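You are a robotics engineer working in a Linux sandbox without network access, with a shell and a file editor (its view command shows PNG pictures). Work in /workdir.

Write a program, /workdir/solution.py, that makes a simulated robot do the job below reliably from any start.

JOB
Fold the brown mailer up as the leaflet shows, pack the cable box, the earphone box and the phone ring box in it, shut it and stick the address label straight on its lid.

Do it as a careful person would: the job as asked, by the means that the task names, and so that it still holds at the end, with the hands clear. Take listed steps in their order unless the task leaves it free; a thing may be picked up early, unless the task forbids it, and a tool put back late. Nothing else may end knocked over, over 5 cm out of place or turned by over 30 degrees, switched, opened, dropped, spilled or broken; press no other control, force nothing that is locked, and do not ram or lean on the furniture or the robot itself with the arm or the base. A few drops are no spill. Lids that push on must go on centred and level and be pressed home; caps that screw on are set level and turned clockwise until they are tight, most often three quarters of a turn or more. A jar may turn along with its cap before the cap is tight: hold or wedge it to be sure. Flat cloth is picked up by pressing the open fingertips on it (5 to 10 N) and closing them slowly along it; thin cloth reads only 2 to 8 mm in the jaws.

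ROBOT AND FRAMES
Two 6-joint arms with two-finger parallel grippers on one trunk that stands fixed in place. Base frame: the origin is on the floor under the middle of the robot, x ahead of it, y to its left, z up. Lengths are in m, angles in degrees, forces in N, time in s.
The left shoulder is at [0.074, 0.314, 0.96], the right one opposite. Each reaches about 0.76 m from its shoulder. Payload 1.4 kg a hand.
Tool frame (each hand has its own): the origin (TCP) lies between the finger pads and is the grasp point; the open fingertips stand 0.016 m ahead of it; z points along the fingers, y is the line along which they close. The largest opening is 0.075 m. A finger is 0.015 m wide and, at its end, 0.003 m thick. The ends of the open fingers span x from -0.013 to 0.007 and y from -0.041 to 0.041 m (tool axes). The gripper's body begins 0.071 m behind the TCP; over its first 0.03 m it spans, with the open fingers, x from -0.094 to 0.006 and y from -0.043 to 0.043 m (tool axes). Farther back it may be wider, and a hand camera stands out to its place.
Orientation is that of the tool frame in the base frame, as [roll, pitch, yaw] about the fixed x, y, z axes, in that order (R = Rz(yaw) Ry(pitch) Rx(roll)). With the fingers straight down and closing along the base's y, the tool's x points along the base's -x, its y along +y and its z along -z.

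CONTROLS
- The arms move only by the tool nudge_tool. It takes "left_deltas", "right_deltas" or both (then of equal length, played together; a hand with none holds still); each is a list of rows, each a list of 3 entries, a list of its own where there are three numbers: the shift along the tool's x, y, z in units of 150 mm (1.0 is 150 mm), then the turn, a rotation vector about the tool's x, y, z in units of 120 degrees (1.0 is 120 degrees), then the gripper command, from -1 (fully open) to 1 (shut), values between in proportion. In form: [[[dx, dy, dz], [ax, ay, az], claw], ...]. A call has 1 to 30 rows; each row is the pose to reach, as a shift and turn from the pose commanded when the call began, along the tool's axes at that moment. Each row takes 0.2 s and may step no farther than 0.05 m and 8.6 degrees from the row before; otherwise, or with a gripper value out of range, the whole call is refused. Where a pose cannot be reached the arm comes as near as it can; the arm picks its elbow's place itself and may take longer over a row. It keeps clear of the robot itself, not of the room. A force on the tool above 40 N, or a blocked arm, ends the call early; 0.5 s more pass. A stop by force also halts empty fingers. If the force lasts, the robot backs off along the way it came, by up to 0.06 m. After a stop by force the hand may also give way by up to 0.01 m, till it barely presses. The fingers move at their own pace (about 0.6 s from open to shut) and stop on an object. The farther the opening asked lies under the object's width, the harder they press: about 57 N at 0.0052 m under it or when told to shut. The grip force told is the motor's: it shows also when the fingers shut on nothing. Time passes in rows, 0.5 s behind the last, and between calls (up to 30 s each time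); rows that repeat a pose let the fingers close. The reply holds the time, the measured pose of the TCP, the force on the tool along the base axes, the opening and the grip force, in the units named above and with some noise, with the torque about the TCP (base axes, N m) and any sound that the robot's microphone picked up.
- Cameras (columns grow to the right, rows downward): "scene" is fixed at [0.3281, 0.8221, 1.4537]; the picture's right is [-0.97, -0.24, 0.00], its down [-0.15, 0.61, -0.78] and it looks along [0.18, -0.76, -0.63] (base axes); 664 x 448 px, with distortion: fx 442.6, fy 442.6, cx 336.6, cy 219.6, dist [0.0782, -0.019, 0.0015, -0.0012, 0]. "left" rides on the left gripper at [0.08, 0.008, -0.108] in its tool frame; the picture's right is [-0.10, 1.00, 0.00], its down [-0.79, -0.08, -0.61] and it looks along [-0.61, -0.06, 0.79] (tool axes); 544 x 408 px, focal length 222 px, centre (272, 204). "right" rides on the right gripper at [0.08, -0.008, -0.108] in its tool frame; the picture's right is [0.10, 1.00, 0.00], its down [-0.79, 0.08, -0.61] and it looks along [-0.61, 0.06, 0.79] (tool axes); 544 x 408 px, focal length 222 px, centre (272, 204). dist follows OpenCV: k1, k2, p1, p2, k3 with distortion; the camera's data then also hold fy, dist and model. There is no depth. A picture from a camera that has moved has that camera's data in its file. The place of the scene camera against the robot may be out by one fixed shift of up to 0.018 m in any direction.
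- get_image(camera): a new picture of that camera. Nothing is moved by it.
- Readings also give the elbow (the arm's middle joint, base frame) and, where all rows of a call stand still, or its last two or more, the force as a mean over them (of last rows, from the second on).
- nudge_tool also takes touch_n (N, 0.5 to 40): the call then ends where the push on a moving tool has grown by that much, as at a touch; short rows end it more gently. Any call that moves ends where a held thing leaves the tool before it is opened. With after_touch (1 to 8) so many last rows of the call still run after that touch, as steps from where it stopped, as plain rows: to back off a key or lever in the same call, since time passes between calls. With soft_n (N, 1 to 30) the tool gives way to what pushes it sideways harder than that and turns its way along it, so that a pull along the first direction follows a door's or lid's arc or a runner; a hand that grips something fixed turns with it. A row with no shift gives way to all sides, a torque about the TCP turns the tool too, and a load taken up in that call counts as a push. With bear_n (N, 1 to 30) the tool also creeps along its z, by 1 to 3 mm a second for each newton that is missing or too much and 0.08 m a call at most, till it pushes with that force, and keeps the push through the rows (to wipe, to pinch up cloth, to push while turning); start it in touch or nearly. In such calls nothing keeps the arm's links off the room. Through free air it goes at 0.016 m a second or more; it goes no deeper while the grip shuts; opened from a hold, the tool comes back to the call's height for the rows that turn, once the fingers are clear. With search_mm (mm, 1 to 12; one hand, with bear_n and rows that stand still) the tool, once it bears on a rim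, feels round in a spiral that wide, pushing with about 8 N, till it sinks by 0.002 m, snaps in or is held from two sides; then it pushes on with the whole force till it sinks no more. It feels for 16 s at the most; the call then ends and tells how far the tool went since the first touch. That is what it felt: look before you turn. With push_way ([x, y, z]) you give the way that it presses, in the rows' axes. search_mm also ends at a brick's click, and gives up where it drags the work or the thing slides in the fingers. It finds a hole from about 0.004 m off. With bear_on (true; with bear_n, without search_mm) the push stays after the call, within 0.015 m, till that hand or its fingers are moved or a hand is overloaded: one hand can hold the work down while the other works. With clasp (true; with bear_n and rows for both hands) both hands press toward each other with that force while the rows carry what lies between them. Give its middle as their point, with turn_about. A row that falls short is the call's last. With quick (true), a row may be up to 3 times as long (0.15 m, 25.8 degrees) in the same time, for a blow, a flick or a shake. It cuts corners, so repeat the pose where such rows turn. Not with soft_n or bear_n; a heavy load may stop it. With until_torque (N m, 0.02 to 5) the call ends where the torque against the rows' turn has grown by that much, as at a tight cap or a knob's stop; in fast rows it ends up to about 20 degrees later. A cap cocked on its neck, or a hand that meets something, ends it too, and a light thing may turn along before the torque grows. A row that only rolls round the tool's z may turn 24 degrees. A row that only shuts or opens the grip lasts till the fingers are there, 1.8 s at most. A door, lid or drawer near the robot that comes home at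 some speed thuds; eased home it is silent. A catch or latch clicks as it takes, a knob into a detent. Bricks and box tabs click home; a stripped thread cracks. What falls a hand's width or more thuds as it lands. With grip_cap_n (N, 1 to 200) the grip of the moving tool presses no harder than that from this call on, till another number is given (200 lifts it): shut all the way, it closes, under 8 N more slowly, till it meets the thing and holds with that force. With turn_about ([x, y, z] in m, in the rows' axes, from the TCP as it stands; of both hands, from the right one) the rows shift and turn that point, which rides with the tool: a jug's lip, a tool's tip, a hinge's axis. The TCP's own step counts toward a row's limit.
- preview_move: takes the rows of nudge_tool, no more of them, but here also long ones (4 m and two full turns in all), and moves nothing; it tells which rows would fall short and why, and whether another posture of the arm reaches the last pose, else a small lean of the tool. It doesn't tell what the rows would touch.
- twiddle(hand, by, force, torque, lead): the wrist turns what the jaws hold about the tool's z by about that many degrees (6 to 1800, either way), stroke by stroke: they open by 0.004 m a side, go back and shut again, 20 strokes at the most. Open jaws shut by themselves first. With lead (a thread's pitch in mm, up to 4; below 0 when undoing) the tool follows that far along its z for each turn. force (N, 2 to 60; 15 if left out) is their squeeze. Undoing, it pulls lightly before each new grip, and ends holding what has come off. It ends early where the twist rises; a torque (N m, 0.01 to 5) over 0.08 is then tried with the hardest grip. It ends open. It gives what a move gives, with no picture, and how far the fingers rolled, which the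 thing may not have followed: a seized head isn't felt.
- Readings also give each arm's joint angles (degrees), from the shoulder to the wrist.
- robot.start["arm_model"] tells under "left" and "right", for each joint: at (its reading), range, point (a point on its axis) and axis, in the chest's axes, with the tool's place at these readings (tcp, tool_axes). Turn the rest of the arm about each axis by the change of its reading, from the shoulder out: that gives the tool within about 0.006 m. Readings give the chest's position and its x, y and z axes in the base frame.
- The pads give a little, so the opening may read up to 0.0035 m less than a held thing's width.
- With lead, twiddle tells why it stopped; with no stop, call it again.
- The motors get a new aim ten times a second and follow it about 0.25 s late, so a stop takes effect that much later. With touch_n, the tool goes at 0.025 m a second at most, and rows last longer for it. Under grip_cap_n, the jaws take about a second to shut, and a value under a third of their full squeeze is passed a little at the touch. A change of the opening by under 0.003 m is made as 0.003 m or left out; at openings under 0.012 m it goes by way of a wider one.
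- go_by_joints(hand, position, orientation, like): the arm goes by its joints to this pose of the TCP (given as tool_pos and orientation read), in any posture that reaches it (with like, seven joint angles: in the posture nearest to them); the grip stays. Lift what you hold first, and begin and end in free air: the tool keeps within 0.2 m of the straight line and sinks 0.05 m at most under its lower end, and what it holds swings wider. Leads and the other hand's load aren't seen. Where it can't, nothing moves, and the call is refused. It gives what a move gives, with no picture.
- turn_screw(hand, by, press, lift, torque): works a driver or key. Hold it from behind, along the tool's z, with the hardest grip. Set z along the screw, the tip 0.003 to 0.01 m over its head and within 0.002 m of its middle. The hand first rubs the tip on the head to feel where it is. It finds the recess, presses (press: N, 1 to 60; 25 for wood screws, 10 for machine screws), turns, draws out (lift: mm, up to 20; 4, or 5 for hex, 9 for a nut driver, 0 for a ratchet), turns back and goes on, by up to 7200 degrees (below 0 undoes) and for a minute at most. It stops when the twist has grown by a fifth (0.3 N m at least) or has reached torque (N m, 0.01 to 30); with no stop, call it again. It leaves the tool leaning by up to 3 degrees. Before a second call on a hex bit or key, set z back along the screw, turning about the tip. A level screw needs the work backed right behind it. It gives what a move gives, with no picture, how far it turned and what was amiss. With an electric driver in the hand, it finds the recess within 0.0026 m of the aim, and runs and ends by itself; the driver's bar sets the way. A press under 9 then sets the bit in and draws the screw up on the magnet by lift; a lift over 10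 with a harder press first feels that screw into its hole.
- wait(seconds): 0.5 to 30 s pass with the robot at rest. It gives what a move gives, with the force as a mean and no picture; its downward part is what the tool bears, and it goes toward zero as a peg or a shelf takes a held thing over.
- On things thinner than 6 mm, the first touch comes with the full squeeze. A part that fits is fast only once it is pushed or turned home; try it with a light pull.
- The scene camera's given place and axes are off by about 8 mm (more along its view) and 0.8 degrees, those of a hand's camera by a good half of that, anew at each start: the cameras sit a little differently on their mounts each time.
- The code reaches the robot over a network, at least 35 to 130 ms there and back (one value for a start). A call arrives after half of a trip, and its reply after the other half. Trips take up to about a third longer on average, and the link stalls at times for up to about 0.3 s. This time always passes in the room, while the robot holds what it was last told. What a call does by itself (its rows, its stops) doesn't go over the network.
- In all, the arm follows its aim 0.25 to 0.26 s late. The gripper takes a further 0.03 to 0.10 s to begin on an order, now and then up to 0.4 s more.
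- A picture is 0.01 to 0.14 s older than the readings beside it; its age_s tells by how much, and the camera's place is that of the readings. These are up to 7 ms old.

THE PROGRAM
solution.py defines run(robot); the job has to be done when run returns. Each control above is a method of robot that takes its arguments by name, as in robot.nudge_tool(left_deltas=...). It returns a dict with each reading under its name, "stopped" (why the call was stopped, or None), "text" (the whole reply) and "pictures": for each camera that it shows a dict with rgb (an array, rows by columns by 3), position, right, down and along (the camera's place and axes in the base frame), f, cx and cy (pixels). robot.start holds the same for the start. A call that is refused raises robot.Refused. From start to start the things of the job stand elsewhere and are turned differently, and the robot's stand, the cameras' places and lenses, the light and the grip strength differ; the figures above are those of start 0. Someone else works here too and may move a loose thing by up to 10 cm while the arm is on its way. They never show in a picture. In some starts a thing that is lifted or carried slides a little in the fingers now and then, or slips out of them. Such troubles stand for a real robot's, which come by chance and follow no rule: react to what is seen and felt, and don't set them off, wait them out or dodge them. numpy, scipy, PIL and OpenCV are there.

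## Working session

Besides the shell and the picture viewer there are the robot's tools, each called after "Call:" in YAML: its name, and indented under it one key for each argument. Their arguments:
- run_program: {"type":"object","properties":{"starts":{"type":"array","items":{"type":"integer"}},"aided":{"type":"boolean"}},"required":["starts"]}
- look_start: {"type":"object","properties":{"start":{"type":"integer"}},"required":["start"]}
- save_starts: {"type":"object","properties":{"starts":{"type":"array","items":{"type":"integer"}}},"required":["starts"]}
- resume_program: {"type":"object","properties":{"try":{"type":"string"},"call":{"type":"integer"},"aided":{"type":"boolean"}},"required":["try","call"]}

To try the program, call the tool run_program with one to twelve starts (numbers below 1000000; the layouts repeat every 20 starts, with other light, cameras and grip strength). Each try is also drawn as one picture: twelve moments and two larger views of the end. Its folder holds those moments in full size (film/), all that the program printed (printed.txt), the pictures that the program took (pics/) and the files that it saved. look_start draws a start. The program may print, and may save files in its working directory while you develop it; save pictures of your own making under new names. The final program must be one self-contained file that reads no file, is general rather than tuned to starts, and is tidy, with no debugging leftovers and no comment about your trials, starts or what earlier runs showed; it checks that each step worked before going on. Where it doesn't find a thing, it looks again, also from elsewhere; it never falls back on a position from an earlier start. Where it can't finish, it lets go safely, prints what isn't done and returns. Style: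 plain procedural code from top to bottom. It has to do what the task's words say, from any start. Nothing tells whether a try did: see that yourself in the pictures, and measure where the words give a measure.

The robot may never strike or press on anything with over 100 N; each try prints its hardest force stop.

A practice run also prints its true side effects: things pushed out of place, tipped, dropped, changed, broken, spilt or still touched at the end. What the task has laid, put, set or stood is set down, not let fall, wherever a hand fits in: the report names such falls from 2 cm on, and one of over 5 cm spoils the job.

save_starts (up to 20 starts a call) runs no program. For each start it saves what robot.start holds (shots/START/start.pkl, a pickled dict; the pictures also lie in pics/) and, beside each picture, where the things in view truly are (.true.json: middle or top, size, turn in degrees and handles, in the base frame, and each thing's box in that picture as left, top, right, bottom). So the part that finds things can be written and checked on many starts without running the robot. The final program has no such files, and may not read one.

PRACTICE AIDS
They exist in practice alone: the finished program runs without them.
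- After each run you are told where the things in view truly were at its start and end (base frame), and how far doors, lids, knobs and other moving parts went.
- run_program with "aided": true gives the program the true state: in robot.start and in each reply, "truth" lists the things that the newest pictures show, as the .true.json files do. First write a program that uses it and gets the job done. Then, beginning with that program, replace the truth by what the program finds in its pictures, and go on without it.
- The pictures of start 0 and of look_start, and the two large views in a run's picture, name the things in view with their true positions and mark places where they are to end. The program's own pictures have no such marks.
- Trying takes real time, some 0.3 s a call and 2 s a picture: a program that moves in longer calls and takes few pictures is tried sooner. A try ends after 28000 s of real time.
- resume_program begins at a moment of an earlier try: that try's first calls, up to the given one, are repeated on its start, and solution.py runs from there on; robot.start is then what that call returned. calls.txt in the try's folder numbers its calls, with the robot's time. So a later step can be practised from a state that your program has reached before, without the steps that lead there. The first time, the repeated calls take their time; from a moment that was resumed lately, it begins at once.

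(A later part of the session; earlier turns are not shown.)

```bash
cd /workdir; cat src/d_look.py src/e_hold.py src/f_walls.py
```

```text
"## Looking"
MAILER=solid([panel[3] for panel in PANELS.values()],3)
FOLDS=['rock','roll','up']+HINGES
def pictures(*cameras):
    views=[make_view(camera,call('get_image',camera=camera)['pictures'][camera],S.reading) for camera in cameras]
    dbg(keep(views))
    return views
def mailer_frames(x):
    turn=rot(Z,x[2]); R,t=map(np.array,zip(*panel_frames(dict(zip(FOLDS,x[3:]))).values()))
    return turn@R,t@turn.T+[*x[:2],TABLE_TOP]
def fit_mailer(views,place,fold,moved=(),shift=6,reaches=(14,8,5)):
    """Fit the mailer from a guess; the hinges that were just moved are the least sure."""
    doubt=[shift,shift,shift/2]+[9 if name in moved else 2.5 if name in HINGES else .6 for name in FOLDS]
    return fit_thing(views,card_mask,MAILER,mailer_frames,np.r_[place,[fold.get(name,0) for name in FOLDS]],doubt,reaches,True)
def search_mailer(views,fold,xs,ys,yaws):
    points=sheet(fold)
    return search(views,[(card_mask,points[::len(points)//110],1)],xs,ys,yaws)
def look(expected={},*others,lost=False):
    """Measure the mailer's place and folds, which are expected to be as given, or else as in one of the others.

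    Where that does not fit, or a step was broken off, the hinges that were worked on are tried at all angles.
    """
    views=pictures(*CAMERAS); folds=[S.fold|expected|other for other in({},*others)]; S.stirred|=set(expected)
    def likeliest(guesses,*loose):
        results=[fit_mailer(views,place,fold,S.stirred if lost else expected,*loose) for place,fold in guesses]
        return max(results,key=lambda result:result.evidence+4*(result is results[0]))
    def varied(result,name,angles):
        place,fold=result.x[:3],dict(zip(FOLDS,result.x[3:]))
        return likeliest([(place,fold)]+[(place,fold|{name:angle}) for angle in angles])
    result=likeliest([(S.place,fold) for fold in folds])
    if lost or not result.good:
        x,y,yaw=S.place; guesses=[(search_mailer(views,fold,around(x,120,12),around(y,120,12),around(yaw,42,7)),fold) for fold in folds]
        result=likeliest([(S.place,folds[0])]+guesses,12,(24,14,8,5))
        for name in FOLDS:
            if name in S.stirred and(lost or not result.good): result=varied(result,name,range(0,121,15))
        for name in('back','lid','front'):
            if not result.good: result=varied(result,name,result.x[3+FOLDS.index(name)]+np.array([-24,-12,12,24]))
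    dbg(judge(result,views))
    require(result.good,'the mailer was not seen clearly')
    adopt(result); work_at(*result.x[:3]); S.fold=dict(zip(FOLDS,result.x[3:]))|{'roll':0,'up':0}|S.locked
    S.stirred=set()
    if S.fold['rock']<8: S.fold['rock']=0
    for h in S.grips: note_grip(h,S.grips[h][0])
def locate(name,h,finder):
    """Look for a thing from one place after another."""
    for x,y,turn in((270,330,30),(300,360,-10),(330,220,-30),(350,440,30),(330,120,0)):
        go(h,in_base(h,(x,-y*SIDE[h],984),rot(Z,turn*SIDE[h])@DOWN),step=45); result=finder(pictures(h,'scene'))
        dbg(judge_thing(name,result))
        if result.good: return result
    raise Trouble('the %s was not found'%name)
def find_blank(views): return fit_mailer(views,search_mailer(views,{},range(200,520,12),range(-170,180,12),around(-90,60,6)),{},(),12,(24,14,8,5))
def find_block(views,mask_of,size,foot,xs,ys,yaws):
    """Search a part of the table for a block of one colour, and measure its x, y, yaw and height above the table."""
    length,width,height=size; top=foot+height
    guess=search(views,[(mask_of,patch(length,width,top),1),(mask_of,border(length+26,width+26,top),-.7)],xs,ys,yaws)
    guesses=[np.r_[guess+[0,0,turn],foot] for turn in(0,90) if turn==0 or np.ptp(yaws)>90]
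    return max((fit_thing(views,mask_of,block_shape(*size),standing,guess,[8,8,10,1.5],(14,10,6,4)) for guess in guesses),key=lambda result:result.evidence)
def find_label(views): return find_block(views,label_mask,(56,78,1),74,range(280,620,9),range(-560,-180,9),around(-90,30,15))
def find_tray(views):
    guess=search(views,[(slate_mask,border(230,130,8),1),(slate_mask,border(285,185,8),-1)],range(220,660,14),range(130,560,14),range(0,180,10))
    return fit_thing(views,slate_mask,block_shape(250,150,14),standing,np.r_[guess,0],[12,12,8,.5],(18,10,6))
def leaning(x):
    """The frame of the leaflet at x, y and yaw."""
    return (rot(Z,x[2])@rot(X,60))[None],np.array([[x[0],x[1],TABLE_TOP]])
def find_leaflet(views):
    inside,beyond=[(border(420+grow,297+grow,0,8)+148*Y)@rot(X,60).T for grow in(-30,40)]
    guess=search(views,[(paper_mask,inside,1),(paper_mask,beyond,-1)],range(480,820,14),range(-260,260,14),around(-90,18,6))
    result=fit_thing(views,paper_mask,solid([[(-210,0),(210,0),(210,297),(-210,297)]],2,20),leaning,guess,[15,15,5],(18,10,6))
    result.good=result.found>max(25,1.5*result.missed)
    return result
"## Touching and holding the mailer"
def frames_at(fold): return panel_frames(S.fold|fold)
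def on(name,x,y,z=1.5,fold={}):
    """A point of a panel, given as it lies in the flat mailer."""
    R,t=frames_at(fold)[name]
    return R@(x,y,z)+t
def touch(h,name,spot,fold,R,push,width=0,tip=TIP,away=0,drag=0,face=1):
    """The aim that lays a finger against a panel's outside (or inside, face -1) at the given folds, and pushes."""
    S.stirred|=set(fold); axes,origin=frames_at(fold)[name]; out=-face*axes[:,2]; p=axes@(*spot,0)+origin+np.arange(50)[:,None]*out
    fingers=np.vstack([(FINGER+width/2*Y)*[1,k,1] for k in(-1,1) if k*tip[1]>=0]); local=(p[:,None]+(fingers-tip)@R.T-origin)@axes
    free=np.argmin(((face*(local[...,2]-1.5)>-1.5)&(outside(local,name)<0)).any(1))
    return aim(h,p[free]+away*out,R,width,tip,drag-push*out)
def pin(h,spots,push,pull,path,folds,twist=0,high=90,headings=(0,45,90)):
    """Press the card to the table at a spot (x, y, opening) that is clear of the other hand's path and of the folds to come."""
    s=SIDE[h]; others=[arm_blocks(OTHER[h],*goal.command,0) for goal in path if slack(OTHER[h],*goal.command)>-20]; force=(*pull,-push)
    options=[(np.array([x,y,3.]),hand(heading*s,pitch),width) for x,y,width in spots for heading in headings for pitch in(5,10,15,25,35)]
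    p,R,width=best(options,lambda o:room(h,aim(h,o[0],o[1],force=force),o[2],others,folds)+[o[2]-47])
    go(h,aim(h,p+high*Z-50*R[:,2]*[1,1,0],R,width),aim(h,p+12*Z,R),step=40); go(h,aim(h,p,R,force=-3*Z),step=4)
    go(h,aim(h,where(h)[0],R,force=force,moment=twist*Z),step=12)
def unpin(h):
    p,R=where(h); go(h,aim(h,p+3*Z,R),aim(h,p+80*Z-50*R[:,2]*[1,1,0],R),step=25)
def note_grip(h,name):
    """Remember how the hand sits on the panel that it holds."""
    (p,R),(axes,origin)=where(h,PAD),frames_at({})[name]; S.grips[h]=name,(p-origin)@axes,axes.T@R
def holding(h,fold={},force=(0,0,0),moment=(0,0,0)):
    """The aim that keeps the hand's hold on its panel at the given folds."""
    S.stirred|=set(fold)-{'up','roll'}; name,p,R=S.grips[h]; axes,origin=frames_at(fold)[name]
    return aim(h,axes@p+origin,axes@R,None,PAD,force,moment)
def wall_grip(h,width,back=0,fold={}):
    """The aim at which a hand takes the front wall near its own end."""
    s=SIDE[h]; z=rot(Z,38*s)@Y; x=-s*np.cross(Z,z); R=frames_at(fold)['front'][0]@np.array([x,np.cross(z,x),z]).T
    return aim(h,on('front',50*s,-96,1.5,fold)-back*R[:,2],R,width,PAD)
def take_wall(h):
    """Pinch the front wall; where it leans far out, the closing fingers draw it up."""
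    if h in S.grips: return
    lean=max(69-S.fold['front']-S.fold['rock'],0); width=min(50+lean,75)
    go(h,wall_grip(h,width,70,{'front':S.fold['front']+lean}),step=25); look(); S.fold['front']+=lean
    go(h,wall_grip(h,width,55),wall_grip(h,width),step=25); go(h,*[wall_grip(h,0)]*3)
    require(1.2<opening(h)<5,'the front wall is not between the fingers')
    axes,origin=frames_at({})['front']; p,R=wall_grip(h,0).pose; base,frame=work_frame()
    S.grips[h]='front',((p+R@PAD-base)@frame-origin)@axes,(frame@axes).T@R
def free_wall(h):
    if h in S.grips:
        del S.grips[h]; p,R=where(h); go(h,*[aim(h,p,R,40)]*2,aim(h,p-75*R[:,2],R),step=20)
"## Getting ready"
def calibrate():
    """Learn the cameras' and joints' errors from the fingers and from the flat mailer."""
    park(*HANDS,width=75); views=pictures(*CAMERAS)
    for view in views[:2]:
        first=S.robot.start['pictures'][view.camera]['rgb']
        S.mounts[view.camera]=find_mount(view.camera,view.picture|{'rgb':np.maximum(view.picture['rgb'],first)})
    for view in views: learn_wood(view)
    result=locate('mailer','right',lambda more:find_blank(views+more[:1])); adopt(result); work_at(*result.x[:3])
    for spot,heading,pitch,lean in(((150,-20,130),30,15,0),((170,50,120),75,35,0),((140,20,110),0,12,35)):
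        place=S.place; work_at(np.clip(place[0],330,400),place[1],-90)
        aims={h:[aim(h,np.multiply(spot,(s,1,1)),hand(heading*s,pitch,lean*s))] for h,s in SIDE.items()}
        work_at(*place); move(aims,step=45); look()
    park(*HANDS)
def note_obstacle(name,frames,*span): S.obstacles[name]=blocks(span,origin=frames[1][0],R=frames[0][0])
def survey():
    """Find what stands round the mailer."""
    note_obstacle('feeder',standing(locate('label','right',find_label).x),-62,62,-40,105,-75,3)
    note_obstacle('tray',standing(locate('tray','left',find_tray).x),-127,127,-77,77,0,21)
    note_obstacle('leaflet',leaning(locate('leaflet','right',find_leaflet).x),-212,212,-5,300,-30,3)
    park(*HANDS); look()
def clearance(points,place):
    """How far points of the mailer are from the other things when it stands at this place."""
    return point_gap(points@rot(Z,place[2]).T+[*place[:2],TABLE_TOP],joined(*S.obstacles.values()))
def clear_place(xs,ys,yaws,fold,hardest):
    """The place with the most room for the mailer and for the hardest aims of the next steps."""
    points,now=sheet(S.fold|fold),S.place
    def margins(place):
        work_at(*place); found=[1.5*clearance(points,place),30-abs(place[0]-xs[0])/6-abs(place[2]+90)/2,40-abs(place[1])/10]
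        return found+[min(room(h,goal,goal.width or 0)) for h,goal in hardest()] if found[0]>0 else[found[0]-99]
    place=best(itertools.product(xs,ys,yaws),margins); work_at(*now)
    return np.array(place,float)
def drag(goal):
    """Slide the flat mailer to a place under two fingers."""
    start=S.place
    def margins(option):
        (x,y),heading,pitch=option; found=[x]
        for place in(goal,start):
            work_at(*place); aims={h:aim(h,(x*s,y,3),hand(heading*s,pitch),force=-8*Z) for h,s in SIDE.items()}
            found+=room('left',aims['left'],0)+room('right',aims['right'],0,[arm_blocks('left',*aims['left'].pose,0)])
        return found
    (x,y),heading,pitch=best(itertools.product(((100,10),(100,75),(100,165)),(20,45,70),(10,20,30)),margins); work_at(*start)
    def both(height,**push): return {h:[aim(h,(x*s,y,height),hand(heading*s,pitch),0,**push)] for h,s in SIDE.items()}
    move(both(90),step=40); look()
    if np.linalg.norm(S.place-start)>8: return
    move(both(12),step=40); move(both(3,force=-8*Z),step=4)
    start=S.place; poses={h:where(h) for h in HANDS}; paths={h:[] for h in HANDS}
    routes=[start+(goal-start)*np.linspace(1/8,1,8)[:,None]**power for power in itertools.product((1,.5,2),repeat=3)]; points=sheet(S.fold)
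    for place in best(routes,lambda route:[min(clearance(points,place),15) for place in route]):
        last=S.place; work_at(*place)
        for h,(p,R) in poses.items():
            way=8*(np.r_[place[:2]-last[:2],0]+(rot(Z,place[2])-rot(Z,last[2]))@p)@work_frame()[1]
            paths[h].append(aim(h,p,R,force=4.5*way/(np.linalg.norm(way)+3)-8*Z))
    move(paths,step=12); move({h:[aim(h,where(h)[0]+up*Z,where(h)[1]) for up in(3,100)] for h in HANDS},step=25); look()
def square_up():
    def hardest(): return [('right',goal) for goal in(aim('right',(88,228,2),hand(0,17,50)),aim('right',(50,228,10),hand(0,25,8),60),under_flap(136,1),over_flap(30,220))]
    goal=clear_place(range(335,270,-10),range(-120,120,10),(-90,-100,-110),{},hardest)
    for _ in range(5):
        if(abs(S.place-goal)<(8,8,3)).all(): break
        drag(goal)
    require((abs(S.place-goal)<(15,15,6)).all(),'the mailer does not lie square'); park(*HANDS)
"## Back and front walls"
def lifted(angle):
    """The folds when the flap is pushed up and the back wall follows."""
    return {'back':angle,'lid':min(9,.55*angle),'flap':0}
def under_flap(angle,push):
    return touch('right','flap',(45,228),lifted(angle) if push else{'back':angle},hand(0,np.clip(20-angle/5,-5,20),50),push,drag=-push*X)
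def lift_flap():
    """Raise the flap off the table by the friction of one finger against its edge."""
    h,tip,squeeze='right',fingertip(-1,60),-5.5*X
    if S.fold['back']>5: return
    def at_edge(angle,pitch,force,lift=0,level=1.5):
        p=on('flap',72.5,228,fold=lifted(angle))
        return aim(h,p+(level-1.5)*Z,hand(0,pitch+min(angle,22),8),60,tip,force+lift*unit(np.cross(X,p-[0,51.5,1.5])))
    pitch=best(range(10,31,5),lambda pitch:room(h,at_edge(0,pitch,squeeze),60)[:1]+[60-pitch]); R=hand(0,pitch,8)
    pin('left',[(x,38,75) for x in(-45,-65,-90)],30,-squeeze[:2]/2,[at_edge(angle,pitch,squeeze) for angle in(0,30)],[lifted(30)],-500,60,[0])
    go(h,aim(h,(80,228,55),R,60,tip),step=40); look(); trim=settle(h,np.array([80,228,12.]),R,60,tip)*[1,1,0]
    go(h,aim(h,trim+[80,228,-4],R,60,tip),step=4); edge=np.array([72.5,228,where(h,tip)[0][2]]); give=compliance(h,edge,R,tip)[2]
    go(h,aim(h,edge,R,60,tip,squeeze-Z*(give@squeeze+3)/give[2]),step=8); go(h,at_edge(0,pitch,squeeze,0,edge[2]),step=5)
    go(h,*[at_edge(angle,pitch,squeeze,.5,edge[2]) for angle in range(5,31,5)],step=25); rest(10)
    go(h,at_edge(30,pitch,5*X)); unpin('left'); go(h,aim(h,(170,205,110),hand(0,17,50),0)); look({'back':9,'lid':0},{'back':0})
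    require(S.fold['back']>5,'the flap did not come up')
def push_flap():
    """Reach under the flap and push it up."""
    if S.fold['back']>28: return
    lift_flap(); h='right'; angle=S.fold['back']; p=on('flap',0,228)*[1,1,0]+2*Z; R=hand(0,20-angle/5,50); go(h,aim(h,p+[100,0,70],R,0))
    pin('left',[(-65,y,56) for y in(0,-15)],22,(0,1),[under_flap(a,1) for a in(50,78)],[lifted(80)])
    go(h,aim(h,p+88*X,R),aim(h,p+48*X,R),step=12); go(h,*[under_flap(a,1) for a in np.linspace(angle+12,78,6)],step=25); rest(10)
    go(h,*[under_flap(a,0) for a in(60,45,28)],step=22); unpin('left'); look({'back':40},{'back':angle})
    require(S.fold['back']>28,'the back wall did not come up')
def pin_side(path,folds): pin('left',[(-175,5,75),(-190,5,75),(-194,13,56)],23,(0,.5),path,[lifted(angle) for angle in(90,110,125,137)]+folds,headings=[90])
def fold_back():
    if S.fold['back']>66: return
    h='right'; angle=S.fold['back']; pin_side([under_flap(136,1)],[])
    go(h,under_flap(angle-20,0)); go(h,*[under_flap(a,1) for a in np.linspace(angle,136,7)]); rest(15)
    go(h,*[under_flap(a,0) for a in(115,90,62)],step=25); p,R=where(h); go(h,aim(h,p+70*X,R)); unpin('left'); park('left')
    look({'back':78},{'back':angle}); require(S.fold['back']>66,'the back wall does not stand')
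def over_flap(angle,spot,away=0):
    return touch('right','flap',(0,spot),{'back':angle,'lid':0},hand(0,np.interp(angle,(35,85),(28,18)),20),0,60,away=away,face=-1)
def rock():
    """Tip the mailer onto its back wall, so that the front wall sticks up."""
    h='right'; angle=S.fold['back']+.7*S.fold['lid']
    go(h,aim(h,(120,-20,225),hand(0,14,25),60),over_flap(angle+8,262,35),over_flap(angle+8,241,5))
    go(h,*[over_flap(a,np.interp(a,(30,angle),(220,238))) for a in np.linspace(angle,30,6)],step=12)
    go(h,aim(h,where(h)[0]+[60,0,100],hand(0,28,25)),aim(h,(150,0,250),hand(60,20))); look({'rock':angle-6},{'rock':0})
    require(S.fold['rock']>55,'the mailer did not tip over')
def fold_front():
    """Hold the front wall and bring the base down again, which folds the wall."""
    h='right'
    if S.fold['front']>35 and not S.fold['rock']: return
    if S.fold['rock']<55: rock()
    take_wall(h); go(h,holding(h,{'rock':58}),step=15); start=S.place; goal=clear_place((392,385),range(-120,120,10),(-90,-100),{'rock':0,'front':100},lambda:[(h,under_flap(130,1)),*side_aims('left')]); path=[]
    for tilt,angle,t in((50,14,0),(40,32,.1),(30,48,.35),(20,64,.6),(10,80,.85),(0,100,1)):
        work_at(*start+t*(goal-start)); path.append(holding(h,{'rock':tilt,'front':angle},-1.5*Z))
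    go(h,*path,step=12); rest(3); S.fold['rock']=0; look({'front':100})
    require(S.fold['front']>75,'the front wall did not fold')
def press_back():
    """Crease the back wall far over, so that it stands upright afterward."""
    h='right'; angle=S.fold['back']-10; R=hand(30,0,30)
    down=[touch(h,name,(30,spot),{'back':a},R,push,drag=-.4*push*rot(X,a)@Y) for name,spot,a,push in(('flap',228,128,1),('lid',180,129,1),('lid',135,130,1.2),('back',90,131,2))]
    go(h,aim(h,(160,20,170),hand(0,15,40),0),aim(h,on('flap',45,228,fold={'back':angle})+[70,8,0],hand(0,10,50)),under_flap(angle,0))
    go(h,*[under_flap(a,1) for a in np.linspace(angle+12,120,5)]); go(h,*down,step=15)
    go(h,*[touch(h,'back',(30,96),{'back':a},R,push) for a,push in((140,6),(150,14),(156,22))],step=8); rest(25)
    go(h,*down[::-1],*[under_flap(a,0) for a in(115,95,80)],step=25); p,R=where(h); go(h,aim(h,p+80*X,R))
    look({'back':98,'lid':3,'front':49,'left back ear':-44,'right back ear':-44},{'left back ear':-15,'right back ear':-15})
    go(h,aim(h,p+[140,0,20],R),aim(h,(175,-20,170),hand(0,15,40)))
def press_walls():
    pin_side([under_flap(130,1),wall_grip('right',0)],[lifted(155)])
    if S.grips: free_wall('right'); look({'front':55})
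    if S.fold['back']<89: press_back()
    unpin('left'); go('left',aim('left',(-150,-20,150),hand(-45,25))); look({'front':S.fold['front']})
    require(S.fold['back']>87 and S.fold['front']>38,'the front and back walls do not stand')
"## Side walls"
"# How a hand is turned as it sweeps an ear in, as (ear's angle, heading, pitch, lean)."
EAR_SWEEPS={'back':np.array([(-44,0,5,48),(0,0,8,48),(45,10,32,45),(90,28,32,45),(130,15,38,42),(160,0,38,40)]),'front':np.array([(0,-30,15,30),(45,-18,28,33),(90,0,30,28),(140,0,26,14)])}
def side_aims(h):
    s=SIDE[h]
    return [(h,aim(h,p,R)) for p,R in(((225*s,-8,15),hand(0,10,48*s)),((125*s,100,60),hand(0,5,48*s)),((80*s,106,25),hand(0,5,48*s)),((125*s,-60,35),hand(30*s,15,30*s)))]+[(h,aim(h,(85*s,-5,20),hand(0,33),10,force=-20*Z))]
def steady(h,front):
    """Hold the front wall with this hand alone, at the given angle."""
    take_wall(h); free_wall(OTHER[h]); go(h,holding(h,{'front':front},-2*Z)); S.fold['front']=front
def carry(h,goal):
    go(h,holding(h,{'up':6})); work_at(*goal); go(h,holding(h,{'up':6}),holding(h,{},-2*Z),step=15); look()
def fold_ear(h,end):
    s=SIDE[h]; name='%s %s ear'%(h,end); sweep=EAR_SWEEPS[end]; spot=(114*s,75 if end=='back' else -81)
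    def R(a):
        heading,pitch,lean=[np.interp(a,sweep[:,0],column) for column in sweep.T[1:]]
        return hand(-heading*s,pitch,lean*s)
    def ear(a,push,away=0): return touch(h,name,spot,{name:a},R(a),push,away=away)
    go(h,aim(h,on(name,*spot)+[85*s,0,70],R(S.fold[name]),0),step=25); look(); angle=S.fold[name]
    go(h,ear(angle,0,12),step=25); go(h,*[ear(a,np.interp(a,(90,160),(2,4))) for a in np.linspace(angle+10,166,12)],step=12); rest(10)
    go(h,*[ear(a,0) for a in(130,100,75)],step=15); p,R=where(h); go(h,aim(h,p+[45*s,-15,70],R)); look({name:100,'back':80},{name:angle,'back':S.fold['back']},{name:60})
    require(S.fold[name]>75,'the %s does not stay in'%name)
def fold_ears(h):
    steady(OTHER[h],82 if h=='left' else 90)
    if h=='right': park(h); carry('left',clear_place((385,378),range(0,190,10),(-90,-100),{},lambda:side_aims(h)))
    for end in('back','front'):
        if S.fold['%s %s ear'%(h,end)]<75: fold_ear(h,end)
def crease_side(h):
    """Roll the box toward a side wall, which the table then bends up."""
    o,s,name=OTHER[h],SIDE[h],h+' outer'; front=82 if h=='left' else 90
    if S.fold[name]>12: return
    park(h); steady(o,front)
    go(o,*[holding(o,{'roll':a*s},-1.5*Z) for a in(10,20,30,40)],step=12); rest(10)
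    go(o,*[holding(o,{'roll':a*s,'front':front if a else 91},-2*Z) for a in(28,15,0)],step=15); S.fold['front']=90
    go(h,aim(h,(225*s,-8,115),hand(0,10,48*s),0),step=40); look({name:22},{name:3})
    require(S.fold[name]>12,'the %s side did not come up'%h)
def lift_side(h,tip):
    s,outer,inner=SIDE[h],h+' outer',h+' inner'; angle=S.fold[outer]; x,_,z=on(inner,187*s,-8)
    def R(a): return hand(0,np.interp(a,(20,70),(10,33)),s*np.interp(a,(20,90),(48,20)))
    go(h,*[aim(h,(x+out*s,-8,height),R(angle),0) for out,height in((42,z+90),(42,max(z-22,6)),(0,max(z-22,6)))],step=25)
    stages=[(a,0) for a in np.linspace(angle+8,55,4)]+[(61,14),(67,25),(73,36),(78,46),(83,56),(88,66)]
    go(h,*[touch(h,inner,(187*s,-8),{outer:a},R(a),1,width,tip(width)) for a,width in stages],step=15)
def roll_side(h):
    """Stand a side wall up, roll its inner wall over the ears and pinch the two until the tabs lock."""
    s,outer,top,inner=SIDE[h],h+' outer',h+' top',h+' inner'; R=hand(0,33); steady(OTHER[h],90)
    def tip(width): return fingertip(s,width)
    if S.fold[top]+S.fold[inner]<45:
        lift_side(h,tip)
        go(h,*[touch(h,inner,(187*s,-5),{outer:90,top:.7*a,inner:.3*a},hand(0,33,20*s),2.5,66,tip(66)) for a in(10,25,40,60,80,95)],step=10)
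    else: go(h,*[aim(h,(x*s,-5,z),hand(0,33,20*s),66,tip(66)) for x,z in((125,125),(105,85),(75,72),(52,65))],step=15)
    down=((55,55,41,4),(62,48,32,5),(63,36,29,5),(62,22,29,4),(62,16,29,3))
    go(h,*[aim(h,(x*s,-5,z),hand(0,33,s*np.interp(z,(25,52),(0,20))),width,tip(width),(-s,0,-push)) for x,z,width,push in down for _ in range(2)],step=6)
    go(h,*[aim(h,((90-width/2)*s,-5,z),R,width,force=-push*Z) for width,z,push in((22,17,1),(16,19,0),(0,22,0)) for _ in range(2)])
    p=np.array([85*s,-5,22]); go(h,*[aim(h,p,R,0)]*2); pinched=6<opening(h)<13
    for push in(0,20)*pinched: go(h,aim(h,p,R,force=-push*Z),step=6,grip_cap_n=7)
    p=where(h)[0]; go(h,aim(h,p,R),*[aim(h,p,R,40)]*2,grip_cap_n=200); go(h,aim(h,(80*s,-15,90),hand(0,28,10*s)))
    locked={outer:90,top:84,inner:95,h+' back ear':90,h+' front ear':90}; look(locked,{outer:52,top:50,inner:42},{outer:15,top:80,inner:10},{outer:45,top:5,inner:5})
    require(pinched and S.fold[outer]>82 and S.fold[top]+S.fold[inner]>130,'the %s side wall did not lock'%h); S.locked|=locked
    R=hand(0,25,45*s); go(h,aim(h,(76*s,-10,75),R,0))
    for push in(3,8): go(h,aim(h,(76*s,-10,54),R,force=-push*Z),step=6); rest(1)
    go(h,aim(h,(90*s,-10,90),R)); look()
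```

```bash
cd /workdir; cat src/g_pack.py src/h_lid.py src/i_run.py harness.py mk.sh; ls runs | tail -12
```

```text
"## Packing"
"# Each box: its colour, its size, whether it is taken by its ends, how far ahead of the fingers its middle is, its place in the mailer and the hand's pitch there."
ITEMS={'cable box':(blue_mask,(80,40,16),False,0,(-38,8),34),'earphone box':(white_mask,(62,42,17),True,7,(23,28),42),'phone ring box':(orange_mask,(50,40,16),True,3,(23,-11),24)}
def ready_box():
    """Stand the box where it can be packed and its lid can be worked from both sides."""
    def hardest():
        aims=[('right',aim('right',(20,70,200),hand(90,45),60,fingertip(1,60))),('left',aim('left',(23,-14,8),hand(0,28),56)),('left',aim('left',(23,12,8),hand(0,42),68))]
        for h,s in SIDE.items():
            p,R=on_lid_edge(h); aims+=[(h,aim(h,p-90*R[:,2],R,50)),(h,aim(h,p,hand(90*s,72),60))]
        return aims
    park('right'); take_wall('left'); carry('left',clear_place((385,400),range(30,80,10),(-90,-100,-80),{},hardest)); free_wall('left'); park('left'); look()
def pick(name):
    """Take a box with the left hand; returns its middle and its axes in the tool frame."""
    h='left'; mask,size,ends,ahead,_,wanted=ITEMS[name]; width=size[not ends]
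    found=locate(name,h,lambda views:find_block(views,mask,size,4,range(190,700,9),range(0,620,9),range(0,180,15))).x
    def margins(option):
        work_at(*found[:2],option[0]); R=hand(0,option[1])
        return [min(room(h,aim(h,p+up,R),width+20)[:2]) for up in(0*Z,30*Z-50*R[:,2])]+[60-2*abs(option[1]-wanted)]
    for _ in range(4):
        p=np.array([0,-ahead,found[3]+6])
        yaw,pitch=best([(found[2]+turn-90*ends,pitch) for turn in(-90,90) for pitch in range(wanted-20,38,5)],margins)
        work_at(*found[:2],yaw); R=hand(0,pitch); high=aim(h,p+30*Z-50*R[:,2],R,min(width+24,75))
        go(h,high,step=40); go(h,aim(h,p+30*Z,R),step=20)
        result=find_block(pictures(h,'scene'),mask,size,4,around(found[0],108,9),around(found[1],108,9),range(0,180,15))
        dbg(judge_thing(name,result))
        require(result.good,'the %s was not seen from close by'%name); adopt(result)
        change=result.x-found; change[2]=(change[2]+90)%180-90; found=found+change
        if np.linalg.norm(change[:3])<10: break
        go(h,high)
    work_at(*found[:2],yaw+change[2]); p[2]=found[3]+6; trim=settle(h,p+20*Z,R); go(h,aim(h,p+trim*[1,1,0],R),step=8)
    go(h,*[aim(h,p+trim*[1,1,0],R,0)]*2,grip_cap_n=12); tool,axes=where(h,0*Z)
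    require(abs(opening(h)-width+1)<4,'the %s is not between the fingers'%name)
    go(h,aim(h,p+30*Z,R),aim(h,p+50*Z-40*R[:,2],R),step=25)
    return ((found[3]+size[2]/2)*Z-tool)@axes*[1,0,1],axes.T@rot(Z,90*(not ends))
def held_block(name,middle,axes):
    """Measure how a box sits in the left hand now."""
    mask,size=ITEMS[name][:2]; view,=pictures('left'); p,R=camera_pose(view); R=R@S.mounts['left'][1].T; p=p-R@S.mounts['left'][0]
    def place(x):
        turn=R@rot(Y,x[2])@axes
        return turn[None],(p+R@(middle+[x[0],0,x[1]])-turn[:,2]*size[2]/2)[None],[camera_pose(view)]
    result=fit([view],[mask(view)],block_shape(*size),place,np.zeros(3),np.diag([4.,2,5])**2,(24,14,8)); x=result.x
    dbg(judge_held(name,result))
    return (middle+[x[0],0,x[1]],rot(Y,x[2])@axes) if result.found>=6 else(middle,axes)
def pack(name):
    h='left'; _,size,ends,_,(x,y),pitch=ITEMS[name]; width=size[not ends]; home=S.place
    if not S.load or opening(h)<width-6:
        S.load=None
        if name in S.tried and is_packed(name): return
        S.tried.add(name)
        try: S.load=pick(name)
        finally: work_at(*home)
    R=hand(0,pitch,-4*np.sign(x)*(y>0)); side=aim(h,(-230,-30,130),hand(0,20))
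    go(h,side,aim(h,(x,-30,125),R),step=40); require(opening(h)>width-6,'the %s slipped out'%name); look()
    middle,axes=held_block(name,*S.load); p=np.array([x,y,4+abs(R@axes)[2]@size/2])
    go(h,aim(h,p+70*Z-10*Y,R,tip=middle),step=20); go(h,*[aim(h,p+step,R,tip=middle) for step in((0,-10,17),(0,-2,3),(0,0,0))],step=10)
    require(opening(h)>width-6,'the %s slipped out'%name); S.load=None
    go(h,*[aim(h,p+step,R,width+6,middle) for step in((0,0,0),(0,0,0),(0,0,20),(0,-30-y,110))],step=20,grip_cap_n=200); look()
    require(is_packed(name),'the %s does not lie in its place'%name); go(h,side,step=40)
def is_packed(name):
    mask,size,ends,_,spot,_=ITEMS[name]; origin,frame=work_frame(); wanted=np.r_[(origin+frame@[*spot,0])[:2],S.place[2]+90*(not ends),3]
    result=fit_thing(pictures('left','scene'),mask,block_shape(*size),standing,wanted,[5,5,6,1],(18,10,6))
    dbg(judge_thing(name,result))
    return result.found>=8 and(abs(result.x-wanted)<(12,12,20,6)).all()
"## Lid"
def on_lid_edge(h,z=1.5,spot=152): return on('lid',61*SIDE[h],spot,z),hand(90*SIDE[h],65)
def hold_lid(h):
    if h in S.grips: return
    s=SIDE[h]; p,R=on_lid_edge(h); go(h,aim(h,(200*s,20,140),hand(60*s,40),50),aim(h,p-88*R[:,2],R)); look()
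    p,R=on_lid_edge(h); go(h,aim(h,p,R),step=15); go(h,*[aim(h,p,R,0)]*3)
    require(1.2<opening(h)<6,'the lid is not between the fingers'); note_grip(h,'lid')
def swing(h,name,finger,tip,angle,end,push,most,stride):
    """Fold a panel of the lid; the push follows how far the finger trails, and the other hand pushes back."""
    parent,point,axis,_=PANELS[name]; hinge,axis=on(parent,*point),frames_at({})[parent][0]@axis
    o=OTHER[h]; hold,hold_axes=where(o); reached=angle; origin,frame=work_frame()
    for _ in range(20):
        angle=min(angle+stride,max(reached+2*stride,angle),end); goal=finger(angle,push); p=(goal.pose[0]+goal.pose[1]@tip-origin)@frame
        force=-.7*push*frames_at({name:angle})[name][0][:,2]*[1,1,0]
        move({h:[goal],o:[aim(o,hold,hold_axes,force=force,moment=np.cross(p-hold,force))]},step=12)
        (now,axes),(other,other_axes)=where(h,tip),where(o)
        wanted,got=np.cross(axis,p-hinge),np.cross(axis,hold+hold_axes@other_axes.T@(now-other)-hinge)
        lag=np.arctan2(np.cross(got,wanted)@axis,wanted@got); reached=angle-np.degrees(lag)
        push=np.clip(push+(.6 if lag>0 else .1)*lag*np.linalg.norm(wanted)**3/(wanted@compliance(h,p,axes,tip)@wanted),0,most)
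        if angle==end and reached>end-15: break
    return aim(o,hold,hold_axes)
def fold_flap():
    h,R,tip='right',hand(90,45),fingertip(1,60); hold_lid('left')
    def finger(a,push,away=0): return touch(h,'flap',(20,246),{'flap':a},R,push,60,tip,away)
    go(h,aim(h,(180,20,170),hand(60,30),60,tip),aim(h,(160,78,195),R,60,tip)); look(); angle=S.fold['flap']
    go(h,finger(angle,0,16)); go(h,finger(angle+8,3),step=12); calm=swing(h,'flap',finger,tip,angle+8,108,8,16,17); rest(4)
    move({h:[finger(95,4),finger(80,1),finger(62,0),finger(55,0,20)],'left':[calm]},step=12); go(h,aim(h,(160,50,200),R,60,tip),step=25)
    look({'flap':64},{'flap':25}); require(S.fold['flap']>52,'the flap does not stay folded')
def release_lid(h):
    if h not in S.grips: return
    del S.grips[h]; s,name=SIDE[h],h+' wing'; p,R=where(h); axes=frames_at({})['lid'][0]
    if S.fold[name]<120: go(h,*[aim(h,p,R,40)]*2,aim(h,p-88*R[:,2],R),step=20)
    else: go(h,*[aim(h,p,R,25)]*2,aim(h,p+axes@[15*s,4,10],R,60),aim(h,p+axes@[72*s,42,10],R),step=10); S.fold[name]=103
def fold_wing(h):
    """Swing a wing round and pinch it against the lid; the hand keeps that hold."""
    s,name=SIDE[h],h+' wing'; tip=fingertip(s,60); hold_lid(OTHER[h]); release_lid(h)
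    def R(a): return hand(90*s,np.interp(a,(40,120),(52,70)))
    def finger(a,push,away=0): return touch(h,name,(112*s,158),{name:a},R(a),push,60,tip,away)
    go(h,aim(h,(170*s,75,135),R(0),60,tip)); look(); angle=S.fold[name]
    go(h,finger(angle,0,12)); calm=swing(h,name,finger,tip,angle,135,3.5,10,23); p,axes=on_lid_edge(h,3,164 if h=='left' else 152)
    move({h:[aim(h,p-s*width/6*X,axes,width) for width in(45,30,30,18,18,0,0,0)],OTHER[h]:[calm]},step=10)
    require(3.2<opening(h)<8,'the %s is not pinched against the lid'%name); S.fold[name]=175; note_grip(h,'lid'); look()
def tuck_lid():
    """Bring the lid down with the wings inside the walls, and push the flap in behind the front wall."""
    h,o='left','right'; release_lid(o); p,R=where(h); hinge=on('lid',0,109.3); angle=S.fold['lid']; pusher=hand(58,62)
    def lid(a,push=0):
        turn=rot(X,a-angle); q=hinge+turn@(p-hinge); force=-.8*push*Y
        moment=min(a/20,1)*250*X+np.cross(hinge-q,-5*Z)*X+np.cross(on('flap',0,240,fold={'lid':a,'flap':112})-q,force)
        return aim(h,q,turn@R,force=force-5*Z,moment=moment)
    def flap(a,bend,push,away=0): return touch(o,'flap',(0,np.interp(a,(52,67),(246,234))),{'lid':a,'flap':bend},pusher,push,away=away)
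    def margins(place):
        work_at(*place)
        return [slack(h,*goal.command) for goal in(lid(51),lid(67),lid(67,6.5))]
    start=S.place; goal=np.array(best([(max(405,start[0]),start[1],yaw) for yaw in range(-122,-80,3)],margins)); path=[]
    for a in(5,15,25,35,44,51): work_at(*start+(goal-start)*a/51); path.append(lid(a))
    go(h,*path,step=10); S.fold['lid']=51; go(o,aim(o,(150,-80,140),hand(70,40),0),aim(o,(35,-85,125),pusher)); go(o,flap(51,S.fold['flap'],0,10),step=12)
    for a,bend,push in((51,75,2),(51,88,4.5),(51,100,5.5),(51,110,6),(52,120,6),(56,120,6),(60,120,6.5),(64,118,6.5),(67,115,6.5)):
        move({h:[lid(a,push)],o:[flap(a,bend,push)]},step=6)
    move({h:[lid(67)],o:[flap(67,100,0,14)]},step=6); go(o,aim(o,(20,-60,125),hand(65,55)),step=12); look({'lid':67,'flap':102},{'flap':64})
    require(S.fold['flap']>82,'the flap is not behind the front wall')
def shut_lid():
    h,o,R='right','left',hand(70,45); tuck_lid()
    def lid(a,push,away=0): return touch(h,'lid',(5,190),{'lid':a},R,push,away=away)
    go(h,lid(S.fold['lid'],0,20),lid(S.fold['lid'],3.5),step=12); p,axes=where(o); del S.grips[o]
    go(o,*[aim(o,p,axes,14)]*2,aim(o,p-25*axes[:,2],axes),aim(o,(-115,-5,90),rot(X,50)@hand(-90,55)),step=8); go(o,aim(o,(-170,-5,120),hand(-80,35)))
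    for a,push in((74,4),(80,4.5),(86,5),(90,7),(90,12)): go(h,lid(a,push),step=6)
    rest(3); go(h,lid(90,0),aim(h,where(h)[0]+[30,0,80],R),step=10); rest(5); S.fold['left wing']=100; look({'lid':90,'flap':95},{'lid':70})
    require(S.fold['lid']+S.fold['back']>175,'the lid does not stay shut')
"## Label"
def flat_grip(tilt):
    """Orientation of a hand that pinches a level sheet from the front right."""
    z=rot(Z,130)@rot(Y,tilt)@X; x=unit(np.cross(Z,z))
    return np.array([x,np.cross(z,x),z]).T
LABEL_GRIP=np.array([6,-30,0])
def take_label():
    h,back='right',rot(Z,-50)@X; found=locate('label',h,find_label).x; p=LABEL_GRIP+77*Z
    for _ in range(3):
        work_at(*found[:3]); go(h,aim(h,p+45*back+70*Z,hand(40,25),50,PAD),step=35)
        result=find_block(pictures(h,'scene'),label_mask,(56,78,1),74,around(found[0],108,9),around(found[1],108,9),around(-90,30,15))
        dbg(judge_thing('label',result))
        require(result.good,'the label was not seen from close by'); adopt(result); moved=np.linalg.norm(result.x-found)>12; found=result.x
        if not moved: break
    work_at(*found[:3]); R=flat_grip(best((22,25,28),lambda tilt:room(h,aim(h,p+34*back,flat_grip(tilt),50,PAD),50)[:2]+[60-2*tilt]))
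    go(h,aim(h,p+38*back+10*Z,R,50,PAD),step=35); trim=settle(h,p+34*back,R,50,PAD)
    go(h,aim(h,p+trim,R,50,PAD),step=10); go(h,*[aim(h,p+trim,R,width,PAD) for width in(30,15,0,0)])
    go(h,aim(h,p+12*Z,R,0,PAD),step=4); go(h,*[aim(h,p+step,R,0,PAD) for step in((0,-15,35),(0,-30,80))],step=12)
def stick_label():
    h,o='right','left'; home=S.place
    try: take_label()
    finally: work_at(*home)
    middle=np.array([15,2,61]); p=middle+LABEL_GRIP; finger=hand(-90,43)
    tilt=best(range(14,30,2),lambda tilt:room(h,aim(h,p+6*Z,flat_grip(tilt),0,PAD),14)[:2]+[112-3*tilt]); R=flat_grip(tilt); back=rot(Z,-50)@X
    move({h:[aim(h,p+step,R,0,PAD) for step in((110,0,110),(0,0,55))],o:[aim(o,(-110,10,130),finger,0)]}); look()
    for height in(30,21,14,8): trim=settle(h,p+height*Z-back*(height-8)/8,R,0,PAD)
    spot=middle+[-12,20,0]; p=p+trim+14*Z; go(o,aim(o,spot+15*Z,finger),step=25); go(o,aim(o,spot,finger,force=-6*Z),step=4)
    go(h,*[aim(h,p,R,14,PAD)]*2); go(h,aim(h,p+32*back+3*Z,R,14,PAD),step=4); go(h,aim(h,p+32*back+[60,20,50],R,14,PAD),step=20)
    go(o,aim(o,spot+12*Z,finger),step=8)
    for x,y in((15,25),(15,0),(-15,-5),(-15,-28),(15,-28)):
        spot=middle+[x,y,0]; go(o,aim(o,spot+12*Z,finger),aim(o,spot,finger,force=-5*Z),aim(o,spot+12*Z,finger),step=6)
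    park(h); go(o,aim(o,(-60,0,140),finger),step=25); look()
"## The job"
STEPS=[(calibrate,),(survey,),(square_up,),(lift_flap,),(push_flap,),(fold_back,),(fold_front,),(press_walls,),*[(step,h) for h in HANDS for step in(fold_ears,crease_side,roll_side)],(ready_box,),*[(pack,name) for name in ITEMS],(fold_flap,),(fold_wing,'right'),(fold_wing,'left'),(shut_lid,),(stick_label,)]
def begin(robot):
    vars(S).update(robot=robot,reading=robot.start,aims={},clicked=False,grips={},locked={},load=None,tried=set(),stirred=set(),fold=dict.fromkeys(FOLDS,0),mounts={},wood={},obstacles={})
    S.errors={camera:np.zeros(6) for camera in CAMERAS}; S.usual=np.zeros(18); S.doubt=np.diag(np.r_[[1.2]*12,[8]*3,[.7]*3]**2); work_at(0,0,0)
    for h in HANDS: stand_still(h)
def back_away(h):
    """Draw a hand back along its fingers and up; a box in the left hand stays in it."""
    p,R=where(h); width=S.aims[h].width if opening(h)<1 or h=='left' and S.load else min(opening(h)+14,75)
    def path(way):
        back=p-way*R[:,2]; up=np.maximum(back,(-999,-999,110)); s=SIDE[h]; out=np.maximum(up*[s,1,1],(180,-999,160))*[s,1,1]
        return [aim(h,spot,R,width) for spot in(p,p,back,up,out)]
    go(h,*path(best((60,40,20,0),lambda way:[min(room(h,goal,width)[:2]) for goal in path(way)]+[5+way/10])),step=20)
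def withdraw():
    """Let go of the mailer and take both hands away from it."""
    for h in HANDS[::-1]:
        try:
            if h in S.grips: (free_wall if S.grips[h][0]=='front' else release_lid)(h)
            if where(h)[0][2]<200 or abs(where(h)[0][0])<180: back_away(h)
        except Trouble as trouble: print('The %s hand did not get clear: %s.'%(h,trouble))
    park(*HANDS)
    dbg(print('   sync',*[(S.aims[h].command[0]-read_pose(h,S.reading)[0]).round() for h in HANDS]))
def attempt(step,*arguments):
    """Do a step; where it does not work, stand back, see how things are and try again."""
    for tries in range(1,4):
        try:
            if tries>1:
                withdraw()
                if S.place.any(): look(lost=True)
            return step(*arguments)
        except Trouble as trouble:
            print('%s, try %d: %s.'%(step.__name__,tries,trouble))
            dbg(snag(trouble))
    raise Trouble('%s did not work'%step.__name__)
# development hooks: truth comparison, saving of state and pictures
import glob,pickle,os,sys,time,traceback
np.set_printoptions(precision=1,suppress=True,linewidth=200)
D=SimpleNamespace(n=0,truth={},shots=[],step=0,key=None,tag='')
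TRUE={'front wall':'front','back wall':'back','lid':'lid','tuck flap':'flap'}
for _h in HANDS:
    for _a,_b in(('front ear','front ear'),('back ear','back ear'),('outer wall','outer'),('wall top','top'),('inner wall','inner'),('lid wing','wing')): TRUE[_h+' '+_a]=_h+' '+_b
_print=print
def print(*a,**k):
    if 'mk.sh' in globals().get('BUILT',''):
        with open('log.txt','a') as f: _print(*a,file=f)
        if str(a[0]).startswith(('TROUBLE','real','Not done')): _print(*a)
    else: _print(*a,**k)
def short(n): return n if ' ' not in n else ''.join(w[0] for w in n.split())
def dbg(*a): pass
def audit(*a): pass
def note(name,r):
    D.n+=1
    if name in('nudge_tool','wait'):
        f=sys._getframe(2)
        while f.f_code.co_name in('go','move','rest','settle','_rest'): f=f.f_back
        T=getattr(D,'trace',None)
        if T is None: T=D.trace=open('trace.txt','w',1)
        try: _print(D.n,'%s:%d'%(f.f_code.co_name,f.f_lineno),*['%s %s F%s w%.1f'%(h[0],where(h)[0].round().astype(int),(np.array(r[h+'_ft_force'])@work_frame()[1]).round().astype(int),opening(h)) for h in HANDS],file=T)
        except Exception: pass
    if r.get('heard'): print('   heard',r['heard'])
    if r.get('stopped'): print('   stop',r['stopped'][:70])
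    new={TRUE.get(t['name'][13:],t['name']):dict(t,t=D.n) for t in r.get('truth',[])}; D.truth.update(new)
    if 'brown mailer' in new and new['brown mailer']['tilt']<2:
        b=new['brown mailer']
        for n,kids,e in(('back',('lid','left back ear','right back ear'),Y),('front',('left front ear','right front ear'),-Y),('left outer',('left top',),-X),('right outer',('right top',),X)):
            k=next((k for k in kids if k in new),None)
            if n not in new and k:
                p=(np.array(new[k]['pivot'])-b['centre'])@rot(Z,b['yaw'])*1000; D.truth[n]=dict(t=D.n,now=(np.degrees(np.arctan2(p[2],p@e-(51.5 if e[1] else 88.3)))+90)%360-90)
def state(): return pickle.loads(pickle.dumps({k:v for k,v in vars(S).items() if k not in('robot','clues','reading')}))
def keep(views):
    f=sys._getframe(2); chain=[]
    while f and f.f_code.co_name not in('run','attempt') and len(chain)<3: chain.append(f.f_code.co_name); f=f.f_back
    D.tag='<'.join(chain)
    D.shots.append(dict(tag=D.tag,n=D.n,pics={v.camera:v.picture for v in views},read={k:v for k,v in S.reading.items() if k not in('pictures','truth','text')},truth=dict(D.truth),S=state(),args={k:v for k,v in sys._getframe(2).f_locals.items() if k in('expected','others')}))
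def true_place(T):
    b=T['brown mailer']; pose=np.r_[np.array(b['centre'][:2])*1000,b['yaw']]
    if b['tilt']>30: pose[:2]+=(rot(Z,b['yaw'])@Y)[:2]*51.5*(np.cos(np.radians(b['tilt']))-1)
    return pose,b['tilt']
def verdict(result,T,n):
    out=['%d/%d'%(result.found,result.missed)]; fold=dict(zip(FOLDS,result.x[3:]))
    if 'brown mailer' not in T: return out+[result.x[:3].round(),*['%s=%.0f'%(short(k),v) for k,v in fold.items() if abs(v)>8]]
    pose,tilt=true_place(T); out+=[pose.round().astype(int),'e',(result.x[:3]-pose).round().astype(int)]
    if tilt>1: out.append('tilt=%.0f(%+.0f)'%(tilt,fold['rock']-tilt))
    for k in HINGES:
        if k in T and T[k]['t']>n-4:
            d=fold[k]-T[k]['now']; old=D.__dict__.setdefault('shown',{})
            o=old.get(k,(0,0))
            if abs(d-o[1])>(12 if k[-3:] in('top','ner') else 5) or abs(T[k]['now']-o[0])>5: out.append('%s=%.0f(%+.0f)'%(short(k),T[k]['now'],d)); old[k]=T[k]['now'],d
    return out
def judge(result,views):
    v=verdict(result,D.truth,D.n); key=np.r_[v[1],v[3]] if len(v)>3 and isinstance(v[2],str) and v[2]=='e' else None; last=getattr(D,'last',None)
    if key is None or last is None or len(v)>4 or abs(key-last).max()>4 or not result.good or result.missed>.15*result.found: print(' ',len(D.shots)-1,D.tag[5:].split('<')[0],*v,'' if result.good else 'BAD'); D.last=key
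def judge_thing(name,result):
    t=D.truth.get({'label':'address label','mailer':'brown mailer'}.get(name,name)); x=result.x[:3]
    e=x-[t['centre'][0]*1000,t['centre'][1]*1000,t['yaw']] if t else 0*x; e[2]=(e[2]+90)%180-90
    print(' ',len(D.shots)-1,name,'%d/%d'%(result.found,result.missed),result.x[:4].round().astype(int),*(['e',e.round().astype(int),'tilt',t['tilt']] if t else []),'' if result.good else 'BAD')
def judge_held(name,result): print(' ',len(D.shots)-1,'held',name,'%d/%d'%(result.found,result.missed),result.x)
def peek(tag=''):
    views=pictures('scene'); T=D.truth
    if 'brown mailer' in T:
        pose,tilt=true_place(T); print('   peek',len(D.shots)-1,tag,pose.round().astype(int),'z%.0f tilt %.0f'%(T['brown mailer']['centre'][2]*1000,tilt),*['%s=%.0f'%(short(k),T[k]['now']) for k in HINGES if k in T and T[k]['t']==D.n and abs(T[k]['now']-S.fold[k])>11])
_rest=rest
def rest(t):
    _rest(t)
    if t>=4 and 'brown mailer' in D.truth: peek(sys._getframe(1).f_code.co_name)
def snag(e): print('   snag',['%s:%d'%(f.name,f.lineno) for f in traceback.extract_tb(e.__traceback__)][1:5]); peek('snag')
def checkpoint(k,name):
    call('wait',seconds=.5); D.step=k; print('== %d %s call %d t %.0f'%(k,name,D.n,S.reading['clock']))
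    pickle.dump((state(),D.n,k,D.truth),open('/workdir/st/n_%.2f_%.0f_%.0f.pkl'%(S.reading['clock'],*1000*np.array(S.reading['chest position'][:2])),'wb'))
def restore(robot):
    begin(robot); note('start',robot.start); D.n=0
    if robot.start['clock']<.4: return 0
    def off(f): 
        a=pickle.load(open(f,'rb'))[0]['aims']
        return sum(np.linalg.norm(a[h].pose[0]-read_pose(h,robot.start)[0]) for h in HANDS)
    fs=[f for f in glob.glob('/workdir/st/n_*.pkl') if abs(float(f.split('_')[1])-robot.start['clock'])<.26]
    f=min(fs,key=lambda f:abs(float(f.split('_')[1])-robot.start['clock'])*100+off(f)); st,D.n,k,D.truth=pickle.load(open(f,'rb')); vars(S).update(st); print('resumed',f)
    return k
def dev_run(robot,last=99,retry=False):
    first=restore(robot); t0=time.time()
    try:
        for k,(step,*a) in enumerate(STEPS):
            if first<=k<=last: checkpoint(k,' '.join([step.__name__,*a])); attempt(step,*a) if retry else step(*a)
        checkpoint(min(last+1,len(STEPS)),'end')
        if last>=len(STEPS)-1: park(*HANDS)
    except Trouble as e: print('TROUBLE',D.step,e,[f.name for f in traceback.extract_tb(e.__traceback__)][1:5]); pictures(*CAMERAS)
    finally: pickle.dump(D.shots,open('shots.pkl','wb')); print('real %.0f s, began %s'%(time.time()-t0,time.strftime('%H:%M:%S',time.gmtime(t0))))
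#!/bin/bash
# usage: mk.sh "args of dev_run"
cd /workdir; mkdir -p snap; n=snap/$(date +%d%H%M%S).py; cat src/[a-z]_*.py harness.py > $n; echo "BUILT='mk.sh'" >> $n; echo "def run(robot): dev_run(robot,$1)" >> $n; cp $n solution.py; python3 -c "import ast;ast.parse(open('solution.py').read())"
088_start14
088_start3
089_start0
089_start10
089_start14
089_start3
090_start10
090_start14
090_start3
091_start10
091_start14
091_start3
```

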